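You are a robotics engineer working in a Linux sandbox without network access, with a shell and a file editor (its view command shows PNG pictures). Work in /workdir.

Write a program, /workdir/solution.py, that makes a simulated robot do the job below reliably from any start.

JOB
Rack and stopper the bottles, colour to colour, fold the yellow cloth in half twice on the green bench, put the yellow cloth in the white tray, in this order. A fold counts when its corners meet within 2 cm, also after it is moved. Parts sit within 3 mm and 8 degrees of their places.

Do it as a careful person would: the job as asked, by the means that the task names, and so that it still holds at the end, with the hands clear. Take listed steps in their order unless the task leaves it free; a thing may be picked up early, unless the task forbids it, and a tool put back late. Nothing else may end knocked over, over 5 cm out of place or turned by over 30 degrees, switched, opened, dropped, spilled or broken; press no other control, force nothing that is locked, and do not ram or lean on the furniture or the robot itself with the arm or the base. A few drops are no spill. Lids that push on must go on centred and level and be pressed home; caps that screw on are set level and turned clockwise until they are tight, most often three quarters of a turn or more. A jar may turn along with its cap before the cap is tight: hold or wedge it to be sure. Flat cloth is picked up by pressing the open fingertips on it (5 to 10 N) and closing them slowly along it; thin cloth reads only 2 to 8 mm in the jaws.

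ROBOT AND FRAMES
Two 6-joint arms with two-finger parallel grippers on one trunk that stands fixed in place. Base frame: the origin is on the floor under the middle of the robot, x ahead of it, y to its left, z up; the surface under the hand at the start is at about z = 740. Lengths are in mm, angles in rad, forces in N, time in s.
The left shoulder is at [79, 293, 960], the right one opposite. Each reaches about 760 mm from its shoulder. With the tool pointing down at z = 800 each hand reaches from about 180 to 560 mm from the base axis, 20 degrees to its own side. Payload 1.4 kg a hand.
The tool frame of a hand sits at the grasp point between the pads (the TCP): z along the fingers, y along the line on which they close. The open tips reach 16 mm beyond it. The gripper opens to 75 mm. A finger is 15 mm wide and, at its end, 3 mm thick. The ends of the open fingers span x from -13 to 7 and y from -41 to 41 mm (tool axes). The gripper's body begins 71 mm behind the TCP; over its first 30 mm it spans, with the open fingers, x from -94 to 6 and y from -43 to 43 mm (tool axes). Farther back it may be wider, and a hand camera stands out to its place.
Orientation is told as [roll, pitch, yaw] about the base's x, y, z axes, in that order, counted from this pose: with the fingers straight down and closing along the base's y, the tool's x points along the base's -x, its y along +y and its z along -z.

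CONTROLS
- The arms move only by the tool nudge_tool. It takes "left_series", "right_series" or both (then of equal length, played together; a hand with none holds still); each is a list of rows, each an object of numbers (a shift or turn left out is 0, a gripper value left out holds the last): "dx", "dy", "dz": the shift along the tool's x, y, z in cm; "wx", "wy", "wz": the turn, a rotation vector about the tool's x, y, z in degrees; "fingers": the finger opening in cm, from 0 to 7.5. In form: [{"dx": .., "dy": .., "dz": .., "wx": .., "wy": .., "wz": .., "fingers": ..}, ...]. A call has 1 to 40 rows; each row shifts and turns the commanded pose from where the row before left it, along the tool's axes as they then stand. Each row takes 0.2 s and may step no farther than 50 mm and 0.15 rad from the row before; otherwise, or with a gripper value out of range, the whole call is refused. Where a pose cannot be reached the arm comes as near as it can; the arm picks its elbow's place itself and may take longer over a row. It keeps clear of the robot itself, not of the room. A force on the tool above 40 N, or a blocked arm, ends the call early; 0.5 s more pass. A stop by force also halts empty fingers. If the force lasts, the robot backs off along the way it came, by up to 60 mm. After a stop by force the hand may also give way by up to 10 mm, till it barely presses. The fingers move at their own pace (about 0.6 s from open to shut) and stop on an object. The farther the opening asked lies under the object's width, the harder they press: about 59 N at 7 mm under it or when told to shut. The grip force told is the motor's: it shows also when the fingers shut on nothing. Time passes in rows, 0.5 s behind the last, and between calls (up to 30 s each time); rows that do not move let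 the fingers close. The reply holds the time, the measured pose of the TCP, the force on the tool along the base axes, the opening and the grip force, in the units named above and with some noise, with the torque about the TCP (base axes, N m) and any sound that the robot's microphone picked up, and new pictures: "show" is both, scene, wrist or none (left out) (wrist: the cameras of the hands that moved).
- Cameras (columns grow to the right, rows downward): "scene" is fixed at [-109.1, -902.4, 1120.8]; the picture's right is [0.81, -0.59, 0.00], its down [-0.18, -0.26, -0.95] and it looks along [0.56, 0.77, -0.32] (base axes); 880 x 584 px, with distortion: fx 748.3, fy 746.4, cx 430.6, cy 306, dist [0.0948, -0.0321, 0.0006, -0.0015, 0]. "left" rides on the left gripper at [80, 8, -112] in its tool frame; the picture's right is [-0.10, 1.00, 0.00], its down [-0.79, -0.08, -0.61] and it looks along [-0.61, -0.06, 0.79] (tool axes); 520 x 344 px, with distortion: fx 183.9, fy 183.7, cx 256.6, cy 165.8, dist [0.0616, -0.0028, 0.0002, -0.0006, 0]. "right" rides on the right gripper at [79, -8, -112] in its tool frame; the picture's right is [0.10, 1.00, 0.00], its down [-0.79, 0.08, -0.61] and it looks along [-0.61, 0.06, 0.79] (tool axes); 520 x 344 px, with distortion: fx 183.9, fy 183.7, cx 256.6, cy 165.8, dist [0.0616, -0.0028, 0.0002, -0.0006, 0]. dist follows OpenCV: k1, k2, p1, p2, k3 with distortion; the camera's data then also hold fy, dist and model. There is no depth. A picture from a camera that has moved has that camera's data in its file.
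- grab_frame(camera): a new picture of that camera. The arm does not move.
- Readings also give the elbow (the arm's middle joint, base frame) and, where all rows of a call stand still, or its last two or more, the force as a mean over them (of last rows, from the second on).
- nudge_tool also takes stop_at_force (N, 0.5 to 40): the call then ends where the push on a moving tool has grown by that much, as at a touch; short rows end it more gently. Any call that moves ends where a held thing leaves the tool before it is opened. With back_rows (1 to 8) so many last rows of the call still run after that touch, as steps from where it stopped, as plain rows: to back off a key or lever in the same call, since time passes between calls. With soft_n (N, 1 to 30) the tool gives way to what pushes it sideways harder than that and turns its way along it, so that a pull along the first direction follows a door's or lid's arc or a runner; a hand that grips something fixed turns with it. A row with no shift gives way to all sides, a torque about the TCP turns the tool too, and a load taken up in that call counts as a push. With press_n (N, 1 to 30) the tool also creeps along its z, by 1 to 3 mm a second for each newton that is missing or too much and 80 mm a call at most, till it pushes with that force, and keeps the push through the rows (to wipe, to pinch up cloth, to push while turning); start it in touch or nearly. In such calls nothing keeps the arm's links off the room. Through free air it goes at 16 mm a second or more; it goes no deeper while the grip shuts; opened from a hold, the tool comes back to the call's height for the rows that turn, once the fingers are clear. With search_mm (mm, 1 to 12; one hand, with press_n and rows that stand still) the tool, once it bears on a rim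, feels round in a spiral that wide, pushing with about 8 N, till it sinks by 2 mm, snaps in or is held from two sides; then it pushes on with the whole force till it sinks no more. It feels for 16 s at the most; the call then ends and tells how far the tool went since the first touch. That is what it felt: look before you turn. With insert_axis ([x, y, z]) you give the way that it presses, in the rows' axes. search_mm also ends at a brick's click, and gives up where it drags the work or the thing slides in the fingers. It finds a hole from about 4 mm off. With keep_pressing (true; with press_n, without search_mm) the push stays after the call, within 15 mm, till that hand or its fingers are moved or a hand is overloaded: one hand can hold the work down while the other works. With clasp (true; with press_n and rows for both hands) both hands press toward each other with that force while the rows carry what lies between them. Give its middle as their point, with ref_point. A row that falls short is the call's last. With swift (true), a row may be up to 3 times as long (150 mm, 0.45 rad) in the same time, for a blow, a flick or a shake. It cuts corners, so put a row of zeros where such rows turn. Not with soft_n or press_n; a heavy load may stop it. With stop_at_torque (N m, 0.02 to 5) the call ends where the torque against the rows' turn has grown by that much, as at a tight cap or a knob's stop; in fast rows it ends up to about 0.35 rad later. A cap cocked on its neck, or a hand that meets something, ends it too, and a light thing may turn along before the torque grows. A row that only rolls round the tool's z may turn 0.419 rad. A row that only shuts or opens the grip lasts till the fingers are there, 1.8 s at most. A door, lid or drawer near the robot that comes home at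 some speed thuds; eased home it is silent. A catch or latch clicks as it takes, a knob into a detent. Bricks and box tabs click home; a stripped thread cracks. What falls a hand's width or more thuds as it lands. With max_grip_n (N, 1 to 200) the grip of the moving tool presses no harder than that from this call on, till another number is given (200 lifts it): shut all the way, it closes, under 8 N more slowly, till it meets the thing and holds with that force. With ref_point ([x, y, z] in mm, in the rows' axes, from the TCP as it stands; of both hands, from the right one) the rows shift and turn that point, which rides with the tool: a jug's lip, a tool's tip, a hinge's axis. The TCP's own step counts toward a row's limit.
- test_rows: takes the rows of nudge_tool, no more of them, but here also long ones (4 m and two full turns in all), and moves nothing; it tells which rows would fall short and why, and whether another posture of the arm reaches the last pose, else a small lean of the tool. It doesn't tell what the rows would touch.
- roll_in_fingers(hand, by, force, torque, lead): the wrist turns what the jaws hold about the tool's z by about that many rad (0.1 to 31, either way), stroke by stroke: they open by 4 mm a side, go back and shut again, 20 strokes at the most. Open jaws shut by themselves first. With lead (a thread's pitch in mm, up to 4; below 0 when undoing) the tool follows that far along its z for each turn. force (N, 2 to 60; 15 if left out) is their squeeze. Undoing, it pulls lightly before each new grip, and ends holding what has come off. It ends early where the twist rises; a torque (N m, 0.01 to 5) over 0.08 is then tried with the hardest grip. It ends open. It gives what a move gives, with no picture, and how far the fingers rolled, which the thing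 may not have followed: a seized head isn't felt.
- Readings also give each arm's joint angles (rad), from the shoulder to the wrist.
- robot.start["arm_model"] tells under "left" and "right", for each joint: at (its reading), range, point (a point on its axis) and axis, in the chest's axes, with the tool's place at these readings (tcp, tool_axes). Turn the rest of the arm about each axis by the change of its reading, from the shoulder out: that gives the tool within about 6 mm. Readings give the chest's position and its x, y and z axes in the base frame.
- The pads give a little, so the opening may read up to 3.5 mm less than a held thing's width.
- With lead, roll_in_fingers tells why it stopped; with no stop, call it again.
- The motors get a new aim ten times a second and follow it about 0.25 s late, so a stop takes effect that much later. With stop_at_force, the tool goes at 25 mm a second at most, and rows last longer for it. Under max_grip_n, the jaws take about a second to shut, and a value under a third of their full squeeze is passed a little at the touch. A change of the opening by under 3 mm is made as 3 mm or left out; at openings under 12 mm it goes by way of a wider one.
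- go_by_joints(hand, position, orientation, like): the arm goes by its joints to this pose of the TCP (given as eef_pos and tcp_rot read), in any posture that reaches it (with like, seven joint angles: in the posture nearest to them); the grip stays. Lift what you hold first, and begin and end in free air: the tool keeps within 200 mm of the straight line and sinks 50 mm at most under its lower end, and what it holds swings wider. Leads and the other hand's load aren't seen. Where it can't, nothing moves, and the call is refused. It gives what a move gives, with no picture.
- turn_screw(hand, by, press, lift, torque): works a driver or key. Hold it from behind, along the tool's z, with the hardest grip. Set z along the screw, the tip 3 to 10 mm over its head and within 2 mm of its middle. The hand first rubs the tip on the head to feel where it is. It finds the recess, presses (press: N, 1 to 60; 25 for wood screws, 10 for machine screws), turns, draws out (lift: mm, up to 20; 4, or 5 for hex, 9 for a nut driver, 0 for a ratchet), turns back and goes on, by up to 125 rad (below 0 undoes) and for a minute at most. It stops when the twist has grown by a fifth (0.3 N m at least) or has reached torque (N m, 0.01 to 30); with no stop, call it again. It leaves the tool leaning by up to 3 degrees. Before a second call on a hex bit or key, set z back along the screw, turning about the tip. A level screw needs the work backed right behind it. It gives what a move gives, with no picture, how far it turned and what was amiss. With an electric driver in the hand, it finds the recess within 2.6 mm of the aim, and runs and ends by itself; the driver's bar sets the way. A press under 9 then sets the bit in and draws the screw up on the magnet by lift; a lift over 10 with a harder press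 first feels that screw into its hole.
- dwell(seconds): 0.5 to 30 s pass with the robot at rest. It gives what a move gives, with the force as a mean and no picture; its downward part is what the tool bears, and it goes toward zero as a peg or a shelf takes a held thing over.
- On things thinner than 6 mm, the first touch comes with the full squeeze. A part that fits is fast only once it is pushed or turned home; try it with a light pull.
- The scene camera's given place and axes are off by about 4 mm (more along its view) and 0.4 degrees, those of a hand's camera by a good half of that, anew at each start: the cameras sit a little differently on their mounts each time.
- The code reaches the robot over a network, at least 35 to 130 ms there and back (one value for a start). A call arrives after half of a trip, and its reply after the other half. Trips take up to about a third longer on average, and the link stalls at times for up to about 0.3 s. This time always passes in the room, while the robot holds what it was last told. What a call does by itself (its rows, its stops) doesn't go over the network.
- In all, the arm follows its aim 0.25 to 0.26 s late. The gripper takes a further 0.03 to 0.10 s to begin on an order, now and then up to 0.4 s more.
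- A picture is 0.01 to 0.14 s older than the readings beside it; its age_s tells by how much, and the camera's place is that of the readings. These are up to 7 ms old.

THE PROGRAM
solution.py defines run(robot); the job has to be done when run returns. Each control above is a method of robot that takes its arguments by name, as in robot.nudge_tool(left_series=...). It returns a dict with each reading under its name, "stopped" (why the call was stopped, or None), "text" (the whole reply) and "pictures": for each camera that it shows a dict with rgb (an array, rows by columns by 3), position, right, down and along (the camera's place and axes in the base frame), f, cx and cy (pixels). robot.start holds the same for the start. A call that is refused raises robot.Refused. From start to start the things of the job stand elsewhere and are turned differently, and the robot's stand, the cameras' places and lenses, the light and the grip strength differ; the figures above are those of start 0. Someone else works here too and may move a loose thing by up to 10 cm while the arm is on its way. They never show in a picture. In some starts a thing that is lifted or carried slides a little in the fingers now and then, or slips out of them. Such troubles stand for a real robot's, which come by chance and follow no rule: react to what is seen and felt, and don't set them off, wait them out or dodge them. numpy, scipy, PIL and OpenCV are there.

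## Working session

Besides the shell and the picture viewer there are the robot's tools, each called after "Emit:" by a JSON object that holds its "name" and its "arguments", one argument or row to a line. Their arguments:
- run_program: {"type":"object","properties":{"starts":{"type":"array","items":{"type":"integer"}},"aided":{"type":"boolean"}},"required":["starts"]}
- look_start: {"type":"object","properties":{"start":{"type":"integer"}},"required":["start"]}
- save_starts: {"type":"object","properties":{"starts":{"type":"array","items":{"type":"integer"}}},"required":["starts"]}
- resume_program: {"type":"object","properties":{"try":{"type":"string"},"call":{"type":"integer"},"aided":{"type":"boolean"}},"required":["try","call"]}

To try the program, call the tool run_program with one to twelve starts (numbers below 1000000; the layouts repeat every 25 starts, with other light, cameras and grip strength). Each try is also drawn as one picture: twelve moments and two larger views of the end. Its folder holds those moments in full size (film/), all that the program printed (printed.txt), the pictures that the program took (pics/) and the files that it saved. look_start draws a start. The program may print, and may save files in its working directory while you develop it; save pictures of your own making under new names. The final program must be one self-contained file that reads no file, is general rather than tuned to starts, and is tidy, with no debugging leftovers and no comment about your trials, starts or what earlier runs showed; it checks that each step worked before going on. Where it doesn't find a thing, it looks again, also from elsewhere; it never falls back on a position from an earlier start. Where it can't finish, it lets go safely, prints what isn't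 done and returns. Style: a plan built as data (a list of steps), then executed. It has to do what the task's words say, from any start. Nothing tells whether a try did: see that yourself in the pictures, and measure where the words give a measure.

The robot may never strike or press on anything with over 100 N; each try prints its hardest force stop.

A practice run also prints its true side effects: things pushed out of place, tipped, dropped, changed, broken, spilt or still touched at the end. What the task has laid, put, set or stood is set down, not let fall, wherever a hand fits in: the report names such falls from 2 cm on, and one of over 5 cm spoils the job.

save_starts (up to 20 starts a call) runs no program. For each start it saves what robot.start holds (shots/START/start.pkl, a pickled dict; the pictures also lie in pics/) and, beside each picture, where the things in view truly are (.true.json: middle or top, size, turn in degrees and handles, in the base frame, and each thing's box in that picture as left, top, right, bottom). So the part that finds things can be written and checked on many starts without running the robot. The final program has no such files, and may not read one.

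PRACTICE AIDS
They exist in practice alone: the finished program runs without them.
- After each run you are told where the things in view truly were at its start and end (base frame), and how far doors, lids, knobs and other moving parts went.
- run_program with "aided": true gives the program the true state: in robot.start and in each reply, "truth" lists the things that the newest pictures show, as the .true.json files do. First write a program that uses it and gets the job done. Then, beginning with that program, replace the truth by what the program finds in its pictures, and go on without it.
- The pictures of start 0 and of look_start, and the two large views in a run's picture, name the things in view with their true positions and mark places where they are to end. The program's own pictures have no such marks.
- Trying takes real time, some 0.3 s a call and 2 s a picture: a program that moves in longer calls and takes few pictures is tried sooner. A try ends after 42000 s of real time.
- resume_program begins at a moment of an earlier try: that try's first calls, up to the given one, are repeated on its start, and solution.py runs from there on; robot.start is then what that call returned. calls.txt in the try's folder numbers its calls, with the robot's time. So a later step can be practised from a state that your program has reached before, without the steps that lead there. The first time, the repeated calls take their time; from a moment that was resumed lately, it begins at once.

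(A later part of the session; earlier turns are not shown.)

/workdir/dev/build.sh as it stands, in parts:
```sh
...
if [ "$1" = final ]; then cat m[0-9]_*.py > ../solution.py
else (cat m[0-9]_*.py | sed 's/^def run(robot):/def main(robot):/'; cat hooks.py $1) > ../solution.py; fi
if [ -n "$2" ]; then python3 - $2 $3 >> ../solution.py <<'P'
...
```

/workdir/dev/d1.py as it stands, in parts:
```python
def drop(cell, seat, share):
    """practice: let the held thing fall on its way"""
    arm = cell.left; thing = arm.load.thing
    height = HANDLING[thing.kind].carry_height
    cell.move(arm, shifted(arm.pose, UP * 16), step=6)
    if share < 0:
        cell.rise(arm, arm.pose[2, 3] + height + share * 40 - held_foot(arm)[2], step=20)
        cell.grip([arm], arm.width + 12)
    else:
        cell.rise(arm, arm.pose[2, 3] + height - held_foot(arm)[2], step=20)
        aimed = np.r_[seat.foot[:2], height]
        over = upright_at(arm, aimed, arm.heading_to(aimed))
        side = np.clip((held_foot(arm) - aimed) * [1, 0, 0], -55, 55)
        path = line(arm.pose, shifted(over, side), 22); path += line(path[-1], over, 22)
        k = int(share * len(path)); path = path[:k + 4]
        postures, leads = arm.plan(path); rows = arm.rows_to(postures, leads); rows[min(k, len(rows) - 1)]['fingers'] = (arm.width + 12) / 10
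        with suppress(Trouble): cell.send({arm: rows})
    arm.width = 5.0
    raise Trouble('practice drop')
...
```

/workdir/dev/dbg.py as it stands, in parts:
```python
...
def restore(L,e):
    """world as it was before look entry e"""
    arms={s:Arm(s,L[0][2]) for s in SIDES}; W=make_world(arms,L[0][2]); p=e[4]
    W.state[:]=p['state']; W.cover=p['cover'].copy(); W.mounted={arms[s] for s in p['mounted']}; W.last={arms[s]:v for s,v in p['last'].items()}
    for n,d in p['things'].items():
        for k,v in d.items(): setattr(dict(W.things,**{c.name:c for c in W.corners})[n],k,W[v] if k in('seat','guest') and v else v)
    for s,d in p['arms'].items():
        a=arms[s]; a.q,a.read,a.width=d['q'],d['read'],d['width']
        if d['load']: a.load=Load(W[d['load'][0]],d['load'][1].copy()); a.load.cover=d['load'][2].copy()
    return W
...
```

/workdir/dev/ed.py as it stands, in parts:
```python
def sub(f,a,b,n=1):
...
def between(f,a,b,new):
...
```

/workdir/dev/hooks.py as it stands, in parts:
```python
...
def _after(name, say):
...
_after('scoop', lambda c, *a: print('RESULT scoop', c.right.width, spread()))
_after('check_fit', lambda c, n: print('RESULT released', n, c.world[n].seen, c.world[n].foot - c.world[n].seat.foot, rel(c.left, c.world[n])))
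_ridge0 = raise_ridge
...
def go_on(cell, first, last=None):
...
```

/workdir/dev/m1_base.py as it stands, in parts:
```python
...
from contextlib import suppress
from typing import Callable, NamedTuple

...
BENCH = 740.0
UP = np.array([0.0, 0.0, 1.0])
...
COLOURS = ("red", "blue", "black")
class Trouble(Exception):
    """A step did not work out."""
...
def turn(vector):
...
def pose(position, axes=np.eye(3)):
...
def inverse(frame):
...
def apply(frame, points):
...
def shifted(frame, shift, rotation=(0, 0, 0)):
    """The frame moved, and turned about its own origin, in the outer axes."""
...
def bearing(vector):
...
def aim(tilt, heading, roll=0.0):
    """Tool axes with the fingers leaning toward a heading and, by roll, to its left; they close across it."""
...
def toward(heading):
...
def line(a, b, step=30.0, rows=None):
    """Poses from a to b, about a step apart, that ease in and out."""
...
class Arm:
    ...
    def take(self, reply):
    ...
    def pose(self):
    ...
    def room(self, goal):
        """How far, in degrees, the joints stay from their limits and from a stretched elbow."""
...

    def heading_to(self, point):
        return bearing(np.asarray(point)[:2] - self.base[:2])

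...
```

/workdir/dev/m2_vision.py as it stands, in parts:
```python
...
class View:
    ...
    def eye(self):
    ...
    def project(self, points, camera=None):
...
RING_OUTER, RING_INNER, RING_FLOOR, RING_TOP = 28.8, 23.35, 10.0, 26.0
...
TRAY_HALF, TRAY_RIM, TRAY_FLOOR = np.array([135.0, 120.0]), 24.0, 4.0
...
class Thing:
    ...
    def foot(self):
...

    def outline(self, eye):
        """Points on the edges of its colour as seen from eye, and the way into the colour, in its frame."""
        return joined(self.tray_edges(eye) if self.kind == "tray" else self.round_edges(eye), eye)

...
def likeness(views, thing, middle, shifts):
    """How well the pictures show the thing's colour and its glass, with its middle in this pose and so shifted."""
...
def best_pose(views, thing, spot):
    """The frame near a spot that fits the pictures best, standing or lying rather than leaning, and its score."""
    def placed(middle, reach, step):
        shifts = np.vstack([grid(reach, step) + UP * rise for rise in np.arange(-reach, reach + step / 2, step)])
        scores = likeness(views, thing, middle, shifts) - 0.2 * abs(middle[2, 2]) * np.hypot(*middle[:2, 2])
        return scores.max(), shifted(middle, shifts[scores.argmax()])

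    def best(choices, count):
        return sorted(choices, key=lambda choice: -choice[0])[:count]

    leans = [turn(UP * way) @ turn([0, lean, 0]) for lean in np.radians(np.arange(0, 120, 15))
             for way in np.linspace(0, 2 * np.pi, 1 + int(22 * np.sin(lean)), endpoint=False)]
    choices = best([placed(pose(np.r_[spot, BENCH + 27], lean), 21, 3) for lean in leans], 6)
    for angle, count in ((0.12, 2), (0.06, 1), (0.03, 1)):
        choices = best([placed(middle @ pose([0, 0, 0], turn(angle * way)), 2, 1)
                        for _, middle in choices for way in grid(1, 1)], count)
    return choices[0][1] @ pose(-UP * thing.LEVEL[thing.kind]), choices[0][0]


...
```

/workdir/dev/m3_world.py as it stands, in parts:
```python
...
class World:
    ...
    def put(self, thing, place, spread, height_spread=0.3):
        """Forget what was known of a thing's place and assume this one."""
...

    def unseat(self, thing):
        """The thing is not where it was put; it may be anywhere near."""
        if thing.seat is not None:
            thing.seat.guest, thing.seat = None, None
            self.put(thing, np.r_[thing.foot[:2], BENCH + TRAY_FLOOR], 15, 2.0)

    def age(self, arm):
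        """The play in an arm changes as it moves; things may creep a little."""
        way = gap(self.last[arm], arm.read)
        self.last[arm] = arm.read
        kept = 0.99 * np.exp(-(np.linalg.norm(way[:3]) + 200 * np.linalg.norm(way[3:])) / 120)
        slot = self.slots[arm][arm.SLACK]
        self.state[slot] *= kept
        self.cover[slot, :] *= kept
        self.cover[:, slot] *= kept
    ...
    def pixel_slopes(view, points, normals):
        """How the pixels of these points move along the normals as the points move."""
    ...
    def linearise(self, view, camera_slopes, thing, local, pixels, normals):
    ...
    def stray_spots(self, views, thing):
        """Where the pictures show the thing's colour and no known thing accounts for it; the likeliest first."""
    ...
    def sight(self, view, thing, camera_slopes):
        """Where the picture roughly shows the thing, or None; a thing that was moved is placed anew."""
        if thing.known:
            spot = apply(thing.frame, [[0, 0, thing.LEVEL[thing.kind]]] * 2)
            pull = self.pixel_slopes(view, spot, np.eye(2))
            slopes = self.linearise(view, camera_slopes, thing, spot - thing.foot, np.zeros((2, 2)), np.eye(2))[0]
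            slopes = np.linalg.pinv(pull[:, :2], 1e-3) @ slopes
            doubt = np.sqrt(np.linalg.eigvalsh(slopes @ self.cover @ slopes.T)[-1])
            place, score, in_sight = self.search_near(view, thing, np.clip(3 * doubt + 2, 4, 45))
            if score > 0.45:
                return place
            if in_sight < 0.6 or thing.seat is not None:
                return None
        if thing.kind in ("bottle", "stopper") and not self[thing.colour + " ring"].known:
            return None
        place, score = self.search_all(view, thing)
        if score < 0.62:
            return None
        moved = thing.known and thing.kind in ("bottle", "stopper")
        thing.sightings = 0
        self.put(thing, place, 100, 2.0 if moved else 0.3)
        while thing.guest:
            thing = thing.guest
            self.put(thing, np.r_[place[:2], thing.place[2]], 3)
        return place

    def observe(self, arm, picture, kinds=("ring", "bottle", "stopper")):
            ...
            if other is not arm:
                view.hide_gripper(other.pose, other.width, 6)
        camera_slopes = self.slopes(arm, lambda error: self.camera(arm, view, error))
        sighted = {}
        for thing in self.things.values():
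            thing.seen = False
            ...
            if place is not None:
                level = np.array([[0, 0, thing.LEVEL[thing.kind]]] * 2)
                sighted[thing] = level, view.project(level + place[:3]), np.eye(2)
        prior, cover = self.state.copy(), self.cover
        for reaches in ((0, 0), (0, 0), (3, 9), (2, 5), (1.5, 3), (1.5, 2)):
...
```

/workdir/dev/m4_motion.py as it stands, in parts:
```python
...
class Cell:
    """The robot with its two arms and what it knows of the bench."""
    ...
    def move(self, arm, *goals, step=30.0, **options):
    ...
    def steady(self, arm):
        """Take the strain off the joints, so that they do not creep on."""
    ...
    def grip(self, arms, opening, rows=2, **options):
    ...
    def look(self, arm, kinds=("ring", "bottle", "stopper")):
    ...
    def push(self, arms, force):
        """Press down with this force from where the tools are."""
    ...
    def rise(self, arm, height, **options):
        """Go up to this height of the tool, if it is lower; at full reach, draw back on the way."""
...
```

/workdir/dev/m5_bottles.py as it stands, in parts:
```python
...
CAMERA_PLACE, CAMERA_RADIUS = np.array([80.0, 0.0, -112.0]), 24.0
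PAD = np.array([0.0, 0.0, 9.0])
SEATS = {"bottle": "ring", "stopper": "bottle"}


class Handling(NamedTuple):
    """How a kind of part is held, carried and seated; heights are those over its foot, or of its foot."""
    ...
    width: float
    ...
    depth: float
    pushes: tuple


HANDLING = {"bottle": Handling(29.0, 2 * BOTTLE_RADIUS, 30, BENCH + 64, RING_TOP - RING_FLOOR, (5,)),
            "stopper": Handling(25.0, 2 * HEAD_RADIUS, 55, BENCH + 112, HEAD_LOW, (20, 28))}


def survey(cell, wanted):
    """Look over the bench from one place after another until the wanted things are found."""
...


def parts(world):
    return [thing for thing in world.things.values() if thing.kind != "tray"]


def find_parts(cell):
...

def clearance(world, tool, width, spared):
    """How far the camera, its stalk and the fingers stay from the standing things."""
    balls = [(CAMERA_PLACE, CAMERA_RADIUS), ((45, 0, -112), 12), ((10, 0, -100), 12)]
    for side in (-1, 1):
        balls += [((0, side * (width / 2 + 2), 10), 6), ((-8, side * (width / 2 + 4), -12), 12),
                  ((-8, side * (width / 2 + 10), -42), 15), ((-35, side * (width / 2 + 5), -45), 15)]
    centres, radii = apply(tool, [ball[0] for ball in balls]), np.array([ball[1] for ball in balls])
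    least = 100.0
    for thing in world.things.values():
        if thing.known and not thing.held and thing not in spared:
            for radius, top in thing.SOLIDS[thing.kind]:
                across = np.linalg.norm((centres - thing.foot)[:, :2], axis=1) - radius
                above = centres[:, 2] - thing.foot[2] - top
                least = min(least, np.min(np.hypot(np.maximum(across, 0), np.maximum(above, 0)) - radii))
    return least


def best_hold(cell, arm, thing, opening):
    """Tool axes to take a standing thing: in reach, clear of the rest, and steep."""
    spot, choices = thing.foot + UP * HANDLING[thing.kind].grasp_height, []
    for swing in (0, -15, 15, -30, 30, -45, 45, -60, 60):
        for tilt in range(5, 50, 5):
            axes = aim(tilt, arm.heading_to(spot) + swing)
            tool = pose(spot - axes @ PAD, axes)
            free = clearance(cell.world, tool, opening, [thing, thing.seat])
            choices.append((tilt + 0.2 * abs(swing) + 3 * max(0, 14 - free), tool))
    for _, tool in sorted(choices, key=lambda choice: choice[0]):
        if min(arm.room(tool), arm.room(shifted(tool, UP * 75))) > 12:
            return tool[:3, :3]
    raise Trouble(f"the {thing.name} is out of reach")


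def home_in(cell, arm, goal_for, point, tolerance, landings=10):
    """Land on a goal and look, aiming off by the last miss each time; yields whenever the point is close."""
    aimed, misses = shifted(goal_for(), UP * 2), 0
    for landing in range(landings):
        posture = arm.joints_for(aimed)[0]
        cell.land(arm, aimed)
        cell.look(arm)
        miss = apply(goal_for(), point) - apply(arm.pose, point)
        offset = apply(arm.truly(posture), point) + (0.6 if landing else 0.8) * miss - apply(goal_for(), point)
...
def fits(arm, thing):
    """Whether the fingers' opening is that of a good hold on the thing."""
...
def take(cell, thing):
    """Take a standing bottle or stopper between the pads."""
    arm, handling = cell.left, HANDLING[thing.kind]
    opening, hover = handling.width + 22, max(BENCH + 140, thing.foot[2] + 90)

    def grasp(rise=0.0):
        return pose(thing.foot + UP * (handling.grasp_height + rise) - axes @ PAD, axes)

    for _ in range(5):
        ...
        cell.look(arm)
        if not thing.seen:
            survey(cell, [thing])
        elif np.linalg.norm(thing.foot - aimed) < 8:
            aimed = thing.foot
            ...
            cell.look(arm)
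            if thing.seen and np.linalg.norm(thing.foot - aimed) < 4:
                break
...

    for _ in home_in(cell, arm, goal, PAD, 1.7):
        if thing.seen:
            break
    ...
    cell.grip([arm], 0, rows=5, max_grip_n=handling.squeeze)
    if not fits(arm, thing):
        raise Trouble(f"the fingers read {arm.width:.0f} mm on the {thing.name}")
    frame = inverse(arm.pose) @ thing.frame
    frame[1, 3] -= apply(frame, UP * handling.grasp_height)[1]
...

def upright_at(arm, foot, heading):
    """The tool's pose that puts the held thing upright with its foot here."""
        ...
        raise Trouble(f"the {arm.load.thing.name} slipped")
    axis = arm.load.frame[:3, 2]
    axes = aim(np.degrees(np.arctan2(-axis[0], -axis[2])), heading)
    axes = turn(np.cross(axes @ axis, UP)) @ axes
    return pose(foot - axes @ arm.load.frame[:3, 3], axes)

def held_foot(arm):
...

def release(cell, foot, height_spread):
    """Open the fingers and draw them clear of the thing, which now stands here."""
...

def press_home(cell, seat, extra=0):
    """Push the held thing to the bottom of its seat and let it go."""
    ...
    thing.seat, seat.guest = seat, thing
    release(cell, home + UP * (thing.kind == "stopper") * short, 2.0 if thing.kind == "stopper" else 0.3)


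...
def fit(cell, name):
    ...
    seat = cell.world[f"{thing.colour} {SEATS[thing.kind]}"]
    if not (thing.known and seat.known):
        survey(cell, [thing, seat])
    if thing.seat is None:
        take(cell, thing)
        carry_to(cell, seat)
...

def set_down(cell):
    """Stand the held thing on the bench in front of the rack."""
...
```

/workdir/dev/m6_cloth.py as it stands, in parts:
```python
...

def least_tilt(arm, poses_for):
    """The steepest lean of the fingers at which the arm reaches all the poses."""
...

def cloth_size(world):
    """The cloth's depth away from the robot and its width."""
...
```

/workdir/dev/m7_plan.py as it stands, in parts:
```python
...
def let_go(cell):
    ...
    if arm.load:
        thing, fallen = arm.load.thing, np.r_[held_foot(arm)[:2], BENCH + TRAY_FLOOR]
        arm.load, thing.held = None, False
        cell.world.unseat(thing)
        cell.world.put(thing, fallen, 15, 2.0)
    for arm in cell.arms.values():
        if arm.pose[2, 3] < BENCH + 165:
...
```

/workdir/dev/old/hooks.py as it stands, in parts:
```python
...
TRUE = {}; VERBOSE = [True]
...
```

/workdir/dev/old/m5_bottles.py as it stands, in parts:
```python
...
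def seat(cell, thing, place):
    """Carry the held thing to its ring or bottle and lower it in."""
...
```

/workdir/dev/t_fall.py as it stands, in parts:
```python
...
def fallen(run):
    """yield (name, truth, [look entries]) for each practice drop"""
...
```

View /workdir/pics/a.png

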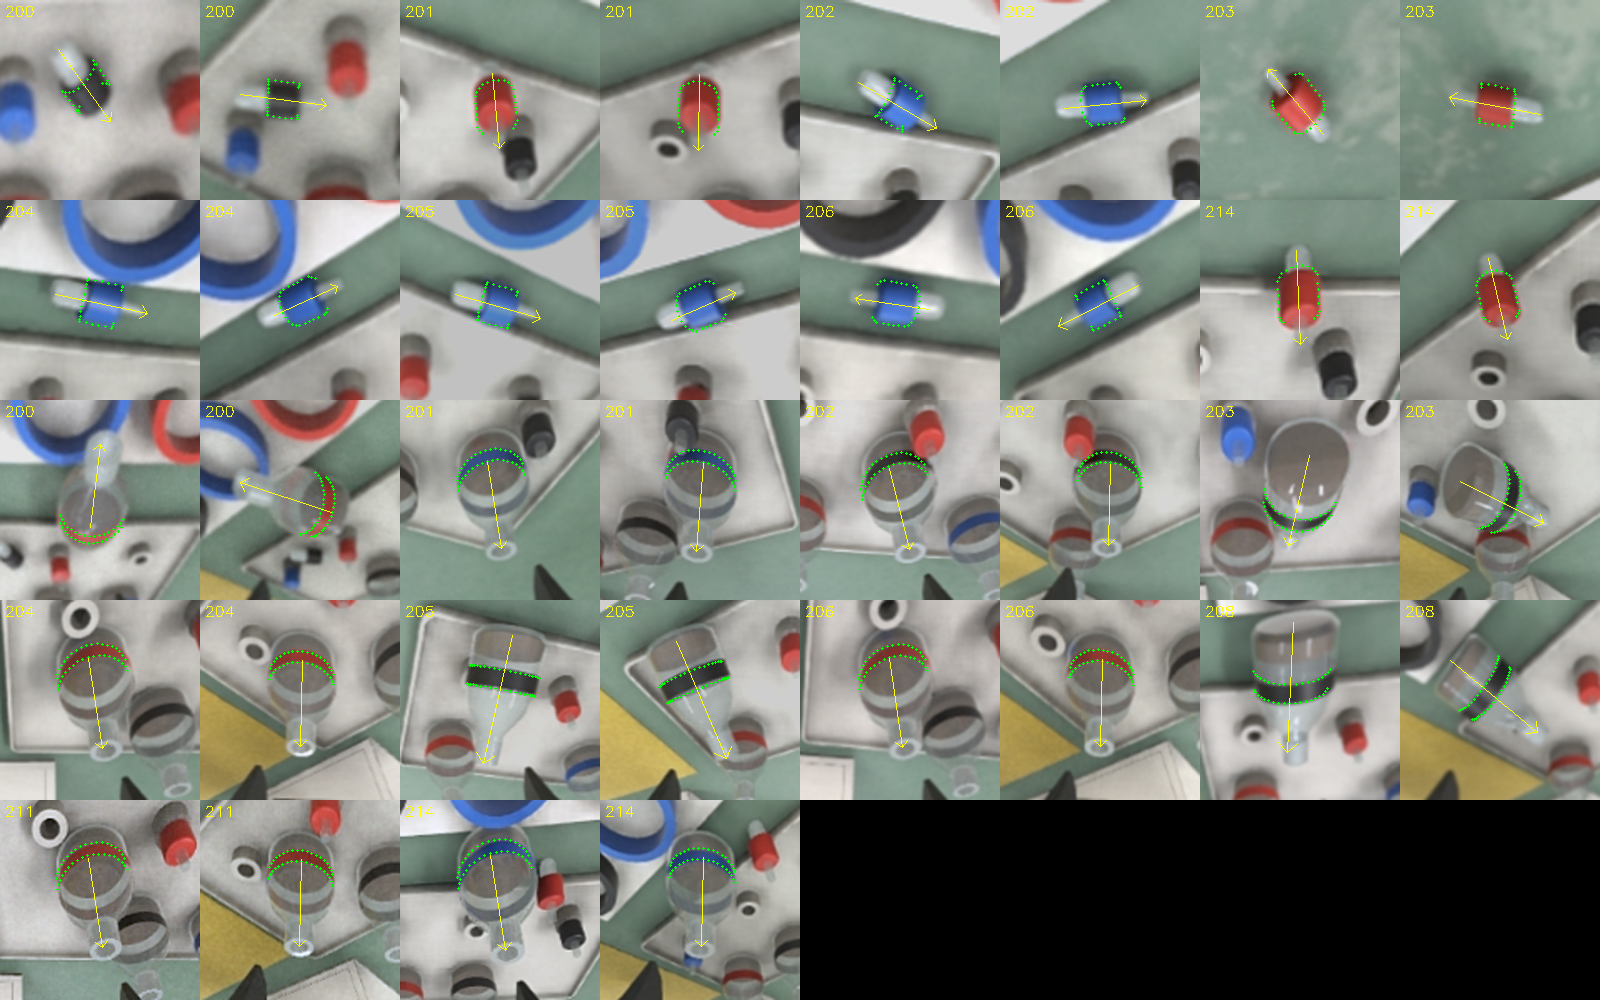

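```bash
cd /workdir/dev; python3 - <<'P'
from ed import *
f='m1_base.py'
sub(f,'from typing import','from itertools import islice, product\nfrom typing import')
sub(f,'''    def heading_to(self, point):''','''    def least_tilt(self, poses_for):
        """The steepest lean of the fingers at which the arm reaches all the poses."""
        for tilt in range(10, 50, 5):
            if all(self.room(goal) > 14 for goal in poses_for(tilt)):
                return tilt
        raise Trouble(f"the work is out of the {self.side} arm's reach")

    def heading_to(self, point):''')
f='m6_cloth.py'
between(f,'def least_tilt','def cloth_size','')
sub(f,'least_tilt(arm, ','arm.least_tilt(',0)
f='m2_vision.py'
sub(f,'''        scores = likeness(views, thing, middle, shifts) - 0.2 * abs(middle[2, 2]) * np.hypot(*middle[:2, 2])
''','''        slanting = abs(middle[2, 2]) * np.hypot(*middle[:2, 2])
        scores = likeness(views, thing, middle, shifts) - slanting * (0.6 if thing.kind == "stopper" else 0.1)
''')
sub(f,'''lean), 21, 3)''','''lean), 24, 3)''')
sub(f,'''    def outline(self, eye):''','''    def underside(self, frame):
        """The height of its lowest point in this frame."""
        radius, top = self.SOLIDS[self.kind][0]
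        return frame[2, 3] + min(top * frame[2, 2], 0) - radius * np.hypot(*frame[:2, 2])

    def outline(self, eye):''')
f='m3_world.py'
between(f,'    def unseat','    def age','''    def unseat(self, thing):
        """The thing is not where it was put; it may have fallen."""
        if thing.seat is not None:
            thing.seat.guest, thing.seat = None, None
        thing.known, thing.fallen = False, True

    def lay(self, thing, frame, spread):
        """Assume that the thing rests in this frame; if that is nearly upright, it stands."""
        middle = UP * thing.LEVEL[thing.kind]
        thing.fallen = frame[2, 2] < np.cos(np.radians(13))
        thing.lean = frame[:3, :3] if thing.fallen else np.eye(3)
        self.put(thing, np.r_[apply(frame, middle) - thing.lean @ middle, 0], spread, spread)

''')
sub(f,'''            slopes = self.linearise(view, camera_slopes, thing, spot - thing.foot, np.zeros((2, 2)), np.eye(2))[0]''','''            slopes = self.linearise(view, camera_slopes, thing, level, np.zeros((2, 2)), np.eye(2))[0]''')
sub(f,'''            spot = apply(thing.frame, [[0, 0, thing.LEVEL[thing.kind]]] * 2)
            pull = self.pixel_slopes(view, spot, np.eye(2))''','''            level = np.array([[0, 0, thing.LEVEL[thing.kind]]] * 2)
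            pull = self.pixel_slopes(view, apply(thing.frame, level), np.eye(2))''')
sub(f,'''        if thing.kind in ("bottle", "stopper") and not self[thing.colour + " ring"].known:''','''        if thing.fallen or thing.kind in ("bottle", "stopper") and not self[thing.colour + " ring"].known:''')
sub(f,'''view.project(level + place[:3])''','''view.project(level @ thing.lean.T + place[:3])''')
f='m5_bottles.py'
sub(f,'''SEATS = {"bottle": "ring", "stopper": "bottle"}
''','''SEATS = {"bottle": "ring", "stopper": "bottle"}
STATIONS = [(400, 260), (460, 200), (460, 340), (390, 400), (390, 120), (470, 130), (330, 200), (430, 30)]
FLATTEST = 48
''')
sub(f,'''    pushes: tuple
''','''    pushes: tuple
    wobble: float
''')
sub(f,'RING_TOP - RING_FLOOR, (5,)),','RING_TOP - RING_FLOOR, (5,), 12),')
sub(f,'HEAD_LOW, (20, 28))}','HEAD_LOW, (20, 28), 0)}')
between(f,'def survey','def parts','''def look_from(cell, x, y):
    arm = cell.left
    cell.rise(arm, BENCH + 170)
    cell.move(arm, pose([x, y, BENCH + 185], aim(22, arm.heading_to([x, y]))), fingers=None if arm.load else 75)
    return cell.look(arm)


def survey(cell, wanted):
    """Look over the bench from one place after another until the wanted things are found standing."""
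    for thing in wanted:
        thing.sightings, thing.fallen, thing.lean = 0, False, np.eye(3)
    for _ in range(2):
        for station in STATIONS:
            look_from(cell, *station)
            if all(thing.sightings >= 2 for thing in wanted):
                return
        missing = [thing for thing in wanted if not thing.sightings]
        if not missing:
            return
        for thing in missing:
            thing.known = False
    for thing in missing:
        thing.fallen = thing.kind in HANDLING
    raise Trouble("cannot find the " + ", ".join(thing.name for thing in missing))


def look_round(cell, spot):
    """Close views of a spot from three sides."""
    arm, views = cell.left, []
    heading = arm.heading_to(spot)
    for back, left, swing in ((5, -55, 30), (60, 0, 0), (5, 55, -30)):
        place = np.r_[spot - back * toward(heading) + left * toward(heading + 90), BENCH + 150]
        place[0] = max(place[0], 310)
        tilt = arm.least_tilt(lambda tilt: [pose(place, aim(tilt, heading + swing))])
        cell.move(arm, pose(place, aim(tilt, heading + swing)))
        views.append(cell.look(arm))
    return views


def hunt(cell, thing):
    """Find a thing that has fallen, however it lies."""
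    world = cell.world
    world.unseat(thing)
    views = [look_from(cell, *station) for station in STATIONS[:6]]
    for spot in [*islice(world.stray_spots(views, thing), 3), thing.foot[:2]]:
        with suppress(Trouble):
            frame, score = best_pose(look_round(cell, spot), thing, spot)
            if score > 0.4:
                return world.lay(thing, frame, 4)
    thing.fallen, thing.place[2] = False, BENCH + TRAY_FLOOR
    raise Trouble(f"cannot find the fallen {thing.name}")


''')
between(f,'def clearance','def home_in','''def clearance(world, tool, width, spared):
    """How far the hand stays from the other things, and all but its fingers from the bench."""
    balls = [(CAMERA_PLACE, CAMERA_RADIUS), ((45, 0, -112), 12), ((10, 0, -100), 12)]
    balls += [((-82, y, -83), 15) for y in (-31, 0, 31)]
    least = min(apply(tool, centre)[2] - radius - BENCH for centre, radius in balls)
    for side in (-1, 1):
        balls += [((0, side * (width / 2 + 2), 10), 6), ((-8, side * (width / 2 + 4), -12), 12),
                  ((-8, side * (width / 2 + 10), -42), 15), ((-35, side * (width / 2 + 5), -45), 15)]
    centres, radii = apply(tool, [ball[0] for ball in balls]), np.array([ball[1] for ball in balls])
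    for thing in world.things.values():
        if thing.known and not thing.held and thing not in spared:
            x, y, z = apply(inverse(thing.frame), centres).T
            for radius, top in thing.SOLIDS[thing.kind]:
                across, beyond = np.hypot(x, y) - radius, np.maximum(z - top, -z)
                least = min(least, np.min(np.hypot(np.maximum(across, 0), np.maximum(beyond, 0)) - radii))
    return least


def tool_on(thing, axes, opening):
    """The tool's pose with these axes and the pads round the thing, raised if the tips would meet its support."""
    tool = pose(apply(thing.frame, UP * HANDLING[thing.kind].grasp_height) - axes @ PAD, axes)
    tips = apply(tool, list(product((-8, 6), (-opening / 2, opening / 2), [16])))
    return shifted(tool, UP * max(0, thing.underside(thing.frame) - tips[:, 2].min()))


def holds(arm, thing):
    """Tool axes to take the thing, each with a cost: steep ones are good, and such as can stand it up."""
    if not thing.fallen:
        for swing, tilt in product((0, -15, 15, -30, 30, -45, 45, -60, 60), range(5, 50, 5)):
            yield tilt + 0.2 * abs(swing), aim(tilt, arm.heading_to(thing.foot) + swing)
        return
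    for heading, slant in product(range(0, 360, 10), range(-150, 151, 4)):
        axes = thing.frame[:3, :3] @ aim(slant, heading)
        tilt, roll = np.degrees([np.arccos(np.clip(-axes[2, 2], -1, 1)), np.arcsin(axes[2, 1])])
        upright = abs(slant) <= FLATTEST + HANDLING[thing.kind].wobble - 2
        if tilt <= FLATTEST:
            yield (tilt ** 2 + roll ** 2 + (slant if upright else 75) ** 2) / 100, axes


def best_hold(cell, arm, thing, opening):
    """Tool axes to take a thing: in reach and clear of the rest."""
    choices = []
    for cost, axes in holds(arm, thing):
        tool = tool_on(thing, axes, opening)
        free = clearance(cell.world, tool, opening, [thing, thing.seat])
        choices.append((cost + 3 * max(0, 14 - free) + 100 * thing.fallen * (free < 1), tool))
    for _, tool in sorted(choices, key=lambda choice: choice[0]):
        if min(arm.room(tool), arm.room(shifted(tool, UP * 75))) > 12:
            return tool[:3, :3]
    raise Trouble(f"the {thing.name} is out of reach")


''')
sub(f,'''    """Take a standing bottle or stopper between the pads."""''','''    """Take a bottle or stopper between the pads."""''')
sub(f,'''    opening, hover = handling.width + 22, max(BENCH + 140, thing.foot[2] + 90)

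    def grasp(rise=0.0):
        return pose(thing.foot + UP * (handling.grasp_height + rise) - axes @ PAD, axes)
''','''    opening, hover = handling.width + (16 if thing.fallen else 22), max(BENCH + 140, thing.foot[2] + 90)

    def grasp(rise=0.0):
        return shifted(tool_on(thing, axes, opening), UP * rise)
''')
sub(f,'''        if not thing.seen:
            survey(cell, [thing])
        elif''','''        if not (thing.seen or thing.fallen):
            survey(cell, [thing])
        elif''')
sub(f,'''            if thing.seen and np.linalg.norm(thing.foot - aimed) < 4:''','''            if thing.fallen or thing.seen and np.linalg.norm(thing.foot - aimed) < 4:''')
sub(f,'''    for _ in home_in(cell, arm, goal, PAD, 1.7):
        if thing.seen:''','''    for _ in home_in(cell, arm, goal, PAD, 2.5 if thing.fallen else 1.7):
        if thing.seen or thing.fallen:''')
sub(f,'''    if not fits(arm, thing):
        raise''','''    if not fits(arm, thing):
        thing.fallen = thing.seat is None
        raise''')
sub(f,'''def upright_at(arm, foot, heading):''','''def slant_of(load):
    """By how many degrees the fingers lean when the held thing is upright."""
    return np.degrees(np.arctan2(-load.frame[0, 2], -load.frame[2, 2]))


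def upright_at(arm, foot, heading):''')
sub(f,'''    axis = arm.load.frame[:3, 2]
    axes = aim(np.degrees(np.arctan2(-axis[0], -axis[2])), heading)
    axes = turn(np.cross(axes @ axis, UP)) @ axes
''','''    axes = aim(slant_of(arm.load), heading)
    axes = turn(np.cross(axes @ arm.load.frame[:3, 2], UP)) @ axes
''')
between(f,'def release','def press_home','''def release(cell):
    """Open the fingers and draw them clear of the thing."""
    arm, thing = cell.left, cell.left.load.thing
    if arm.push:
        cell.push([arm], 0)
    cell.steady(arm)
    cell.grip([arm], HANDLING[thing.kind].width + 16, rows=3)
    arm.load, thing.held = None, False
    cell.move(arm, shifted(arm.pose, UP * 10), step=5)
    cell.look(arm)
    cell.rise(arm, BENCH + 150, step=20)


''')
sub(f,'''    release(cell, home + UP * (thing.kind == "stopper") * short, 2.0 if thing.kind == "stopper" else 0.3)
''','''    cell.world.put(thing, home + UP * (thing.kind == "stopper") * short, 1.0, 2.0 if thing.kind == "stopper" else 0.3)
    release(cell)
''')
sub(f,'''    if not (thing.known and seat.known):
        survey(cell, [thing, seat])
    if thing.seat is None:
''','''    if thing.fallen and thing.seat is None:
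        stand_up(cell, thing)
    if not (thing.known and seat.known):
        survey(cell, [thing, seat])
    if thing.seat is None:
''')
between(f,'def set_down',None,'''def resting_place(cell):
    """The tool's pose that rests the held thing on the bench before the rack: upright, or else top to the robot."""
    arm, load, choices = cell.left, cell.left.load, []
    thing, slant = load.thing, slant_of(load)
    righted = np.clip(slant, -FLATTEST, FLATTEST)
    tilts = [righted] if abs(slant - righted) <= HANDLING[thing.kind].wobble else [slant - 90 * np.sign(slant)]
    for aside, tilt, swing in product((0, 70, -70), tilts, range(-110, 111, 10)):
        spot = cell.world["blue ring"].foot[:2] + [-100, aside]
        tool = pose(np.r_[spot, BENCH], aim(tilt, arm.heading_to(spot) + swing))
        tool = shifted(tool, UP * (BENCH - thing.underside(tool @ load.frame)))
        away = tool[:2, :3] @ load.frame[:3, 2] @ toward(arm.heading_to(spot))
        free = clearance(cell.world, tool, 75, [])
        choices.append((100 * away + 0.1 * abs(abs(swing) - 50) + 0.1 * abs(aside) + 3 * max(0, 14 - free), tool))
    for _, tool in sorted(choices, key=lambda choice: choice[0]):
        if all(arm.room(goal) > 10 for goal in [tool, *line(arm.pose, shifted(tool, UP * 140), rows=5)[1:]]):
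            return tool
    raise Trouble(f"cannot set the {thing.name} down")


def set_down(cell):
    """Put the held thing on the bench in front of the rack."""
    arm, load = cell.left, cell.left.load
    cell.move(arm, shifted(arm.pose, UP * 16), step=6)
    cell.rise(arm, BENCH + 170, step=15)
    rest = resting_place(cell)
    cell.move(arm, shifted(rest, UP * 140), shifted(rest, UP * 15), step=18)
    cell.move(arm, shifted(rest, -2 * UP), step=4, free=False)
    cell.push([arm], 3)
    cell.world.lay(load.thing, shifted(arm.pose @ load.frame, UP * (rest[2, 3] - arm.pose[2, 3])), 4)
    release(cell)


def stand_up(cell, thing):
    """Find a fallen thing and stand it on the bench; one that lies the wrong way round is first laid anew."""
    for _ in range(4):
        hunt(cell, thing)
        if thing.fallen:
            take(cell, thing)
            set_down(cell)
        if not thing.fallen:
            return
    raise Trouble(f"the {thing.name} does not stand")
''')
f='m7_plan.py'
sub(f,'''        thing, fallen = arm.load.thing, np.r_[held_foot(arm)[:2], BENCH + TRAY_FLOOR]
        arm.load, thing.held = None, False
        cell.world.unseat(thing)
        cell.world.put(thing, fallen, 15, 2.0)
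''','''        thing = arm.load.thing
        thing.place[:2] = held_foot(arm)[:2]
        arm.load, thing.held = None, False
        cell.world.unseat(thing)
''')
f='hooks.py'
sub(f,'''_after('check_fit', lambda c, n: print(''','''_best0 = best_pose
def best_pose(views, thing, spot):
    F, s = _best0(views, thing, spot); t = TRUE.get(thing.name.replace(' bottle', ' density bottle'))
    print('RESULT hunt %s seed %s score %.2f tilt %.0f dir %.0f mid %s' % (thing.name, spot.round(), s, np.degrees(np.arccos(F[2, 2])), bearing(F[:3, 2]), apply(F, [0, 0, thing.SOLIDS[thing.kind][1][1] / 2]).round()), t and (t['centre'], t['tilt']))
    return F, s
_rest0 = resting_place
def resting_place(cell):
    T = _rest0(cell); F = T @ cell.left.load.frame
    print('RESULT rest slant %.0f lean %.0f dir %.0f at %s' % (slant_of(cell.left.load), np.degrees(np.arccos(F[2, 2])), bearing(F[:3, 2]), F[:3, 3].round())); return T
_after('check_fit', lambda c, n: c.world[n].seat and print(''')
sub('dbg.py',"        for k,v in d.items(): setattr(dict(W.things","        for k,v in d.items(): setattr(dict(W.things")
P
cat > d2.py <<'E'
exec(open('/workdir/dev/d1.py').read().split('def pictures_of')[0]) if False else None
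E
(sed '/^def pictures_of/,$d' d1.py; cat <<'E'
_carry_to0 = carry_to; DROP = {}
def carry_to(cell, seat):
    share = DROP.pop(cell.left.load.thing.name, None)
    if share is not None: drop(cell, seat, share)
    _carry_to0(cell, seat)
def main(robot):
    cell = Cell(robot); find_parts(cell)
    rng = np.random.default_rng(int(abs(robot.start['pictures']['scene']['position'][0]) * 10))
    k = int(rng.integers(2)); DROP[COLOURS[k] + ' bottle'] = rng.uniform(0.3, 0.95); print('RESULT drop', DROP)
    go_on(cell, 1 + k, 2 + k)
E
) > d2.py; ./build.sh d2.py
cat > d.sh <<'E'
#!/bin/bash
for r in "$@"; do for d in /workdir/runs/${r}*; do echo "-- $(basename $d)"
grep -E "^Trying|Error|^Not done|FAILED|RESULT (drop|hunt|rest|released)|^TROUBLE" $d/printed.txt | grep -v -E "not in its place yet|practice drop" | sed 's/RESULT //; s/np.float64//g; s/\([0-9]\.[0-9][0-9]\)[0-9]*/\1/g; s/  */ /g' | cut -c1-${W:-150} | head -${N:-14}; done; done
E
chmod +x d.sh
```

```text
2078 ../solution.py
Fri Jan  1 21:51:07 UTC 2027
```

Emit:
{"name": "run_program", "arguments": {
  "starts": [200,201,202,203,204,205,206,208],
  "aided": true
}}

```text
start 200: the program ran to its end; ended at 448 s after 198 calls; force stops 3, the hardest at 78 N; side effects: none; picture: runs/132_start200/film.png
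truly, at the start (base frame, mm): bottle rack middle [440.0, 160.0, 753.0], turned -90.0 degrees; red density bottle middle [638.0, 95.0, 783.0], turned -90.0 degrees; red stopper middle [569.0, 167.0, 765.0], turned -90.0 degrees; blue density bottle middle [639.0, 239.0, 783.0], turned -90.0 degrees; blue stopper middle [568.0, 95.0, 765.0], turned -90.0 degrees; black density bottle middle [639.0, 167.0, 783.0], turned -90.0 degrees; black stopper middle [569.0, 239.0, 765.0], turned -90.0 degrees; yellow cloth middle [514.0, -160.0, 741.0], its own corners [[367.0, -326.0, 741.0], [664.0, -329.0, 742.0], [662.0, 10.0, 741.0], [364.0, 6.0, 746.0]], 100% lying open; green bench top [520.0, -160.0, 740.0], turned -90.0 degrees; cloth tray top [510.0, -490.0, 744.0], turned -90.0 degrees; white tray middle [510.0, -490.0, 752.0], turned -90.0 degrees
truly, at the end (base frame, mm): bottle rack middle [440.0, 160.0, 753.0], turned -90.0 degrees; red density bottle middle [575.0, 202.0, 763.0], turned -123.0 degrees; red stopper middle [565.0, 172.0, 765.0], turned -78.0 degrees; blue density bottle middle [657.0, 232.0, 783.0], turned -92.0 degrees; blue stopper middle [563.0, 100.0, 765.0], turned -97.0 degrees; black density bottle middle [636.0, 169.0, 783.0], turned -92.0 degrees; black stopper middle [568.0, 244.0, 765.0], turned -87.0 degrees; yellow cloth middle [514.0, -160.0, 741.0], its own corners [[367.0, -326.0, 741.0], [664.0, -329.0, 742.0], [662.0, 10.0, 741.0], [364.0, 6.0, 746.0]], 100% lying open; green bench top [520.0, -160.0, 740.0], turned -90.0 degrees; cloth tray top [510.0, -490.0, 744.0], turned -90.0 degrees; bottle tray middle [606.0, 170.0, 748.0], turned -92.0 degrees; white tray middle [510.0, -490.0, 752.0], turned -90.0 degrees

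start 201: the program ran to its end; ended at 252 s after 123 calls; force stops 0; side effects: none; picture: runs/132_start201/film.png
truly, at the start (base frame, mm): bottle rack middle [440.0, 310.0, 753.0], turned -90.0 degrees; red density bottle middle [626.0, 237.0, 783.0], turned -90.0 degrees; red stopper middle [556.0, 309.0, 765.0], turned -90.0 degrees; blue density bottle middle [626.0, 381.0, 783.0], turned -90.0 degrees; blue stopper middle [556.0, 237.0, 765.0], turned -90.0 degrees; black density bottle middle [626.0, 309.0, 783.0], turned -90.0 degrees; black stopper middle [556.0, 381.0, 765.0], turned -90.0 degrees; yellow cloth middle [514.0, -10.0, 741.0], its own corners [[367.0, -176.0, 741.0], [664.0, -179.0, 742.0], [662.0, 160.0, 741.0], [364.0, 156.0, 746.0]], 100% lying open; green bench top [520.0, -10.0, 740.0], turned -90.0 degrees; cloth tray top [510.0, -340.0, 744.0], turned -90.0 degrees; white tray middle [510.0, -340.0, 752.0], turned -90.0 degrees
truly, at the end (base frame, mm): bottle rack middle [440.0, 310.0, 753.0], turned -90.0 degrees; red density bottle middle [626.0, 237.0, 783.0], turned -90.0 degrees; red stopper middle [556.0, 309.0, 765.0], turned -90.0 degrees; blue density bottle middle [445.0, 310.0, 789.0], turned 66.0 degrees; blue stopper middle [556.0, 237.0, 765.0], turned -90.0 degrees; black density bottle middle [626.0, 309.0, 783.0], turned -90.0 degrees; yellow cloth middle [514.0, -10.0, 741.0], its own corners [[367.0, -176.0, 741.0], [664.0, -179.0, 742.0], [662.0, 160.0, 741.0], [364.0, 156.0, 746.0]], 100% lying open; green bench top [520.0, -10.0, 740.0], turned -90.0 degrees; cloth tray top [510.0, -340.0, 744.0], turned -90.0 degrees; bottle tray middle [596.0, 309.0, 748.0], turned -90.0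 degrees; white tray middle [510.0, -340.0, 752.0], turned -90.0 degrees

start 202: the program ran to its end; ended at 195 s after 98 calls; force stops 0; side effects: none; picture: runs/132_start202/film.png
truly, at the start (base frame, mm): bottle rack middle [440.0, 260.0, 753.0], turned -90.0 degrees; red density bottle middle [637.0, 177.0, 783.0], turned -90.0 degrees; red stopper middle [568.0, 249.0, 765.0], turned -90.0 degrees; blue density bottle middle [638.0, 321.0, 783.0], turned -90.0 degrees; blue stopper middle [567.0, 177.0, 765.0], turned -90.0 degrees; black density bottle middle [638.0, 249.0, 783.0], turned -90.0 degrees; black stopper middle [568.0, 321.0, 765.0], turned -90.0 degrees; yellow cloth middle [514.0, -60.0, 741.0], its own corners [[367.0, -226.0, 741.0], [664.0, -229.0, 742.0], [662.0, 110.0, 741.0], [364.0, 106.0, 746.0]], 100% lying open; green bench top [520.0, -60.0, 740.0], turned -90.0 degrees; cloth tray top [510.0, -390.0, 744.0], turned -90.0 degrees
truly, at the end (base frame, mm): bottle rack middle [441.0, 260.0, 753.0], turned -89.0 degrees; red density bottle middle [445.0, 332.0, 789.0], turned -19.0 degrees; red stopper middle [568.0, 249.0, 765.0], turned -90.0 degrees; blue density bottle middle [638.0, 321.0, 783.0], turned -90.0 degrees; blue stopper middle [567.0, 177.0, 765.0], turned -90.0 degrees; black density bottle middle [638.0, 249.0, 783.0], turned -90.0 degrees; black stopper middle [568.0, 321.0, 765.0], turned -90.0 degrees; yellow cloth middle [514.0, -60.0, 741.0], its own corners [[367.0, -226.0, 741.0], [664.0, -229.0, 742.0], [662.0, 110.0, 741.0], [364.0, 106.0, 746.0]], 100% lying open; green bench top [520.0, -60.0, 740.0], turned -90.0 degrees; cloth tray top [510.0, -390.0, 744.0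], turned -90.0 degrees; bottle tray middle [608.0, 249.0, 748.0], turned -90.0 degrees; white tray middle [510.0, -390.0, 752.0], turned -90.0 degrees

start 203: the program ran to its end; ended at 676 s after 320 calls; force stops 1, the hardest at 94 N; side effects: none; picture: runs/132_start203/film.png
truly, at the start (base frame, mm): bottle rack middle [440.0, 210.0, 753.0], turned -90.0 degrees; red density bottle middle [641.0, 131.0, 783.0], turned -86.0 degrees; red stopper middle [566.0, 198.0, 765.0], turned -86.0 degrees; blue density bottle middle [631.0, 275.0, 783.0], turned -86.0 degrees; blue stopper middle [571.0, 126.0, 765.0], turned -86.0 degrees; black density bottle middle [636.0, 203.0, 783.0], turned -86.0 degrees; black stopper middle [561.0, 270.0, 765.0], turned -86.0 degrees; yellow cloth middle [514.0, -110.0, 741.0], its own corners [[367.0, -276.0, 741.0], [664.0, -279.0, 742.0], [662.0, 60.0, 741.0], [364.0, 56.0, 746.0]], 100% lying open; green bench top [520.0, -110.0, 740.0], turned -90.0 degrees; cloth tray top [510.0, -440.0, 744.0], turned -90.0 degrees; white tray middle [510.0, -440.0, 752.0], turned -90.0 degrees
truly, at the end (base frame, mm): bottle rack middle [442.0, 210.0, 753.0], turned -91.0 degrees; red density bottle middle [639.0, 132.0, 783.0], turned -87.0 degrees; red stopper middle [564.0, 202.0, 765.0], turned -103.0 degrees; blue density bottle middle [447.0, 210.0, 789.0], turned -94.0 degrees; blue stopper middle [567.0, 130.0, 765.0], turned -87.0 degrees; black density bottle middle [634.0, 205.0, 783.0], turned -87.0 degrees; black stopper middle [559.0, 274.0, 765.0], turned -101.0 degrees; yellow cloth middle [514.0, -110.0, 741.0], its own corners [[367.0, -276.0, 741.0], [664.0, -279.0, 742.0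], [662.0, 60.0, 741.0], [364.0, 56.0, 746.0]], 100% lying open; green bench top [520.0, -110.0, 740.0], turned -90.0 degrees; cloth tray top [510.0, -440.0, 744.0], turned -90.0 degrees; bottle tray middle [603.0, 204.0, 748.0], turned -87.0 degrees; white tray middle [510.0, -440.0, 752.0], turned -90.0 degrees

start 204: the program ran to its end; ended at 329 s after 215 calls; force stops 0; side effects: none; picture: runs/132_start204/film.png
truly, at the start (base frame, mm): bottle rack middle [440.0, 260.0, 753.0], turned -90.0 degrees; red density bottle middle [624.0, 176.0, 783.0], turned -89.0 degrees; red stopper middle [553.0, 247.0, 765.0], turned -89.0 degrees; blue density bottle middle [622.0, 320.0, 783.0], turned -89.0 degrees; blue stopper middle [554.0, 175.0, 765.0], turned -89.0 degrees; black density bottle middle [623.0, 248.0, 783.0], turned -89.0 degrees; black stopper middle [552.0, 319.0, 765.0], turned -89.0 degrees; yellow cloth middle [514.0, -60.0, 741.0], its own corners [[367.0, -226.0, 741.0], [664.0, -229.0, 742.0], [662.0, 110.0, 741.0], [364.0, 106.0, 746.0]], 100% lying open; green bench top [520.0, -60.0, 740.0], turned -90.0 degrees; cloth tray top [510.0, -390.0, 744.0], turned -90.0 degrees
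truly, at the end (base frame, mm): bottle rack middle [440.0, 260.0, 753.0], turned -90.0 degrees; red density bottle middle [502.0, 325.0, 789.0], turned -30.0 degrees; red stopper middle [553.0, 247.0, 765.0], turned -89.0 degrees; blue density bottle middle [622.0, 320.0, 783.0], turned -89.0 degrees; blue stopper middle [554.0, 175.0, 765.0], turned -89.0 degrees; black density bottle middle [623.0, 248.0, 783.0], turned -89.0 degrees; black stopper middle [552.0, 319.0, 765.0], turned -89.0 degrees; yellow cloth middle [514.0, -60.0, 741.0], its own corners [[367.0, -226.0, 741.0], [664.0, -229.0, 742.0], [662.0, 110.0, 741.0], [364.0, 106.0, 746.0]], 100% lying open; green bench top [520.0, -60.0, 740.0], turned -90.0 degrees; cloth tray top [510.0, -390.0, 744.0], turned -90.0 degrees; bottle tray middle [593.0, 247.0, 748.0], turned -89.0 degrees; white tray middle [510.0, -390.0, 752.0], turned -90.0 degrees; density bottle leaflet middle [788.0, -33.0, 873.0], turned -89.0 degrees

start 205: the program ran to its end; ended at 149 s after 79 calls; force stops 0; side effects: none; picture: runs/132_start205/film.png
truly, at the start (base frame, mm): bottle rack middle [440.0, 360.0, 753.0], turned -90.0 degrees; red density bottle middle [620.0, 288.0, 783.0], turned -90.0 degrees; red stopper middle [550.0, 360.0, 765.0], turned -90.0 degrees; blue density bottle middle [620.0, 432.0, 783.0], turned -90.0 degrees; blue stopper middle [550.0, 288.0, 765.0], turned -90.0 degrees; black density bottle middle [620.0, 360.0, 783.0], turned -90.0 degrees; black stopper middle [550.0, 432.0, 765.0], turned -90.0 degrees; yellow cloth middle [514.0, 40.0, 741.0], its own corners [[367.0, -126.0, 741.0], [664.0, -129.0, 742.0], [662.0, 210.0, 741.0], [364.0, 206.0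, 746.0]], 100% lying open; green bench top [520.0, 40.0, 740.0], turned -90.0 degrees; cloth tray top [510.0, -290.0, 744.0], turned -90.0 degrees; white tray middle [510.0, -290.0, 752.0], turned -90.0 degrees
truly, at the end (base frame, mm): bottle rack middle [440.0, 360.0, 753.0], turned -90.0 degrees; red density bottle middle [620.0, 288.0, 783.0], turned -90.0 degrees; red stopper middle [550.0, 360.0, 765.0], turned -90.0 degrees; blue density bottle middle [445.0, 360.0, 789.0], turned -122.0 degrees; blue stopper middle [550.0, 288.0, 765.0], turned -90.0 degrees; black density bottle middle [620.0, 360.0, 783.0], turned -90.0 degrees; yellow cloth middle [514.0, 40.0, 741.0], its own corners [[367.0, -126.0, 741.0], [664.0, -129.0, 742.0], [662.0, 210.0, 741.0], [364.0, 206.0, 746.0]], 100% lying open; green bench top [520.0, 40.0, 740.0], turned -90.0 degrees; cloth tray top [510.0, -290.0, 744.0], turned -90.0 degrees; bottle tray middle [590.0, 360.0, 748.0], turned -90.0 degrees; white tray middle [510.0, -290.0, 752.0], turned -90.0 degrees

start 206: the program ran to its end; ended at 390 s after 181 calls; force stops 0; side effects: none; picture: runs/132_start206/film.png
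truly, at the start (base frame, mm): bottle rack middle [440.0, 310.0, 753.0], turned -90.0 degrees; red density bottle middle [626.0, 231.0, 783.0], turned -89.0 degrees; red stopper middle [555.0, 303.0, 765.0], turned -89.0 degrees; blue density bottle middle [624.0, 375.0, 783.0], turned -89.0 degrees; blue stopper middle [556.0, 231.0, 765.0], turned -89.0 degrees; black density bottle middle [625.0, 303.0, 783.0], turned -89.0 degrees; black stopper middle [554.0, 375.0, 765.0], turned -89.0 degrees; yellow cloth middle [514.0, -10.0, 741.0], its own corners [[367.0, -176.0, 741.0], [664.0, -179.0, 742.0], [662.0, 160.0, 741.0], [364.0, 156.0, 746.0]], 100% lying open; green bench top [520.0, -10.0, 740.0], turned -90.0 degrees; cloth tray top [510.0, -340.0, 744.0], turned -90.0 degrees; bottle tray middle [595.0, 303.0, 748.0], turned -89.0 degrees; white tray middle [510.0, -340.0, 752.0], turned -90.0 degrees
truly, at the end (base frame, mm): bottle rack middle [440.0, 310.0, 753.0], turned -90.0 degrees; red density bottle middle [615.0, 233.0, 783.0], turned -90.0 degrees; red stopper middle [541.0, 307.0, 765.0], turned -92.0 degrees; blue density bottle middle [446.0, 311.0, 789.0], turned -27.0 degrees; blue stopper middle [540.0, 235.0, 765.0], turned -85.0 degrees; black density bottle middle [627.0, 296.0, 783.0], turned -94.0 degrees; black stopper middle [541.0, 378.0, 765.0], turned -86.0 degrees; yellow cloth middle [514.0, -10.0, 741.0], its own corners [[367.0, -176.0, 741.0], [664.0, -179.0, 742.0], [662.0, 160.0, 741.0], [364.0, 156.0, 746.0]], 100% lying open; green bench top [520.0, -10.0, 740.0], turned -90.0 degrees; cloth tray top [510.0, -340.0, 744.0], turned -90.0 degrees; bottle tray middle [580.0, 306.0, 748.0], turned -90.0 degrees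; white tray middle [510.0, -340.0, 752.0], turned -90.0 degrees; density bottle leaflet middle [794.0, 33.0, 873.0], turned -89.0 degrees

start 208: the program ran to its end; ended at 202 s after 106 calls; force stops 0; side effects: none; picture: runs/132_start208/film.png
truly, at the start (base frame, mm): bottle rack middle [440.0, 210.0, 753.0], turned -90.0 degrees; red density bottle middle [632.0, 119.0, 783.0], turned -90.0 degrees; red stopper middle [562.0, 191.0, 765.0], turned -90.0 degrees; blue density bottle middle [631.0, 263.0, 783.0], turned -90.0 degrees; blue stopper middle [562.0, 119.0, 765.0], turned -90.0 degrees; black density bottle middle [632.0, 191.0, 783.0], turned -90.0 degrees; black stopper middle [561.0, 263.0, 765.0], turned -90.0 degrees; yellow cloth middle [514.0, -110.0, 741.0], its own corners [[367.0, -276.0, 741.0], [664.0, -279.0, 742.0], [662.0, 60.0, 741.0], [364.0, 56.0, 746.0]], 100% lying open; green bench top [520.0, -110.0, 740.0], turned -90.0 degrees; cloth tray top [510.0, -440.0, 744.0], turned -90.0 degrees
truly, at the end (base frame, mm): bottle rack middle [440.0, 209.0, 753.0], turned -90.0 degrees; red density bottle middle [632.0, 119.0, 783.0], turned -90.0 degrees; red stopper middle [562.0, 191.0, 765.0], turned -90.0 degrees; blue density bottle middle [445.0, 208.0, 789.0], turned -161.0 degrees; blue stopper middle [562.0, 119.0, 765.0], turned -90.0 degrees; black density bottle middle [632.0, 191.0, 783.0], turned -90.0 degrees; black stopper middle [561.0, 263.0, 765.0], turned -90.0 degrees; yellow cloth middle [514.0, -110.0, 741.0], its own corners [[367.0, -276.0, 741.0], [664.0, -279.0, 742.0], [662.0, 60.0, 741.0], [364.0, 56.0, 746.0]], 100% lying open; green bench top [520.0, -110.0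, 740.0], turned -90.0 degrees; cloth tray top [510.0, -440.0, 744.0], turned -90.0 degrees; bottle tray middle [602.0, 191.0, 748.0], turned -90.0 degrees; white tray middle [510.0, -440.0, 752.0], turned -90.0 degrees
```

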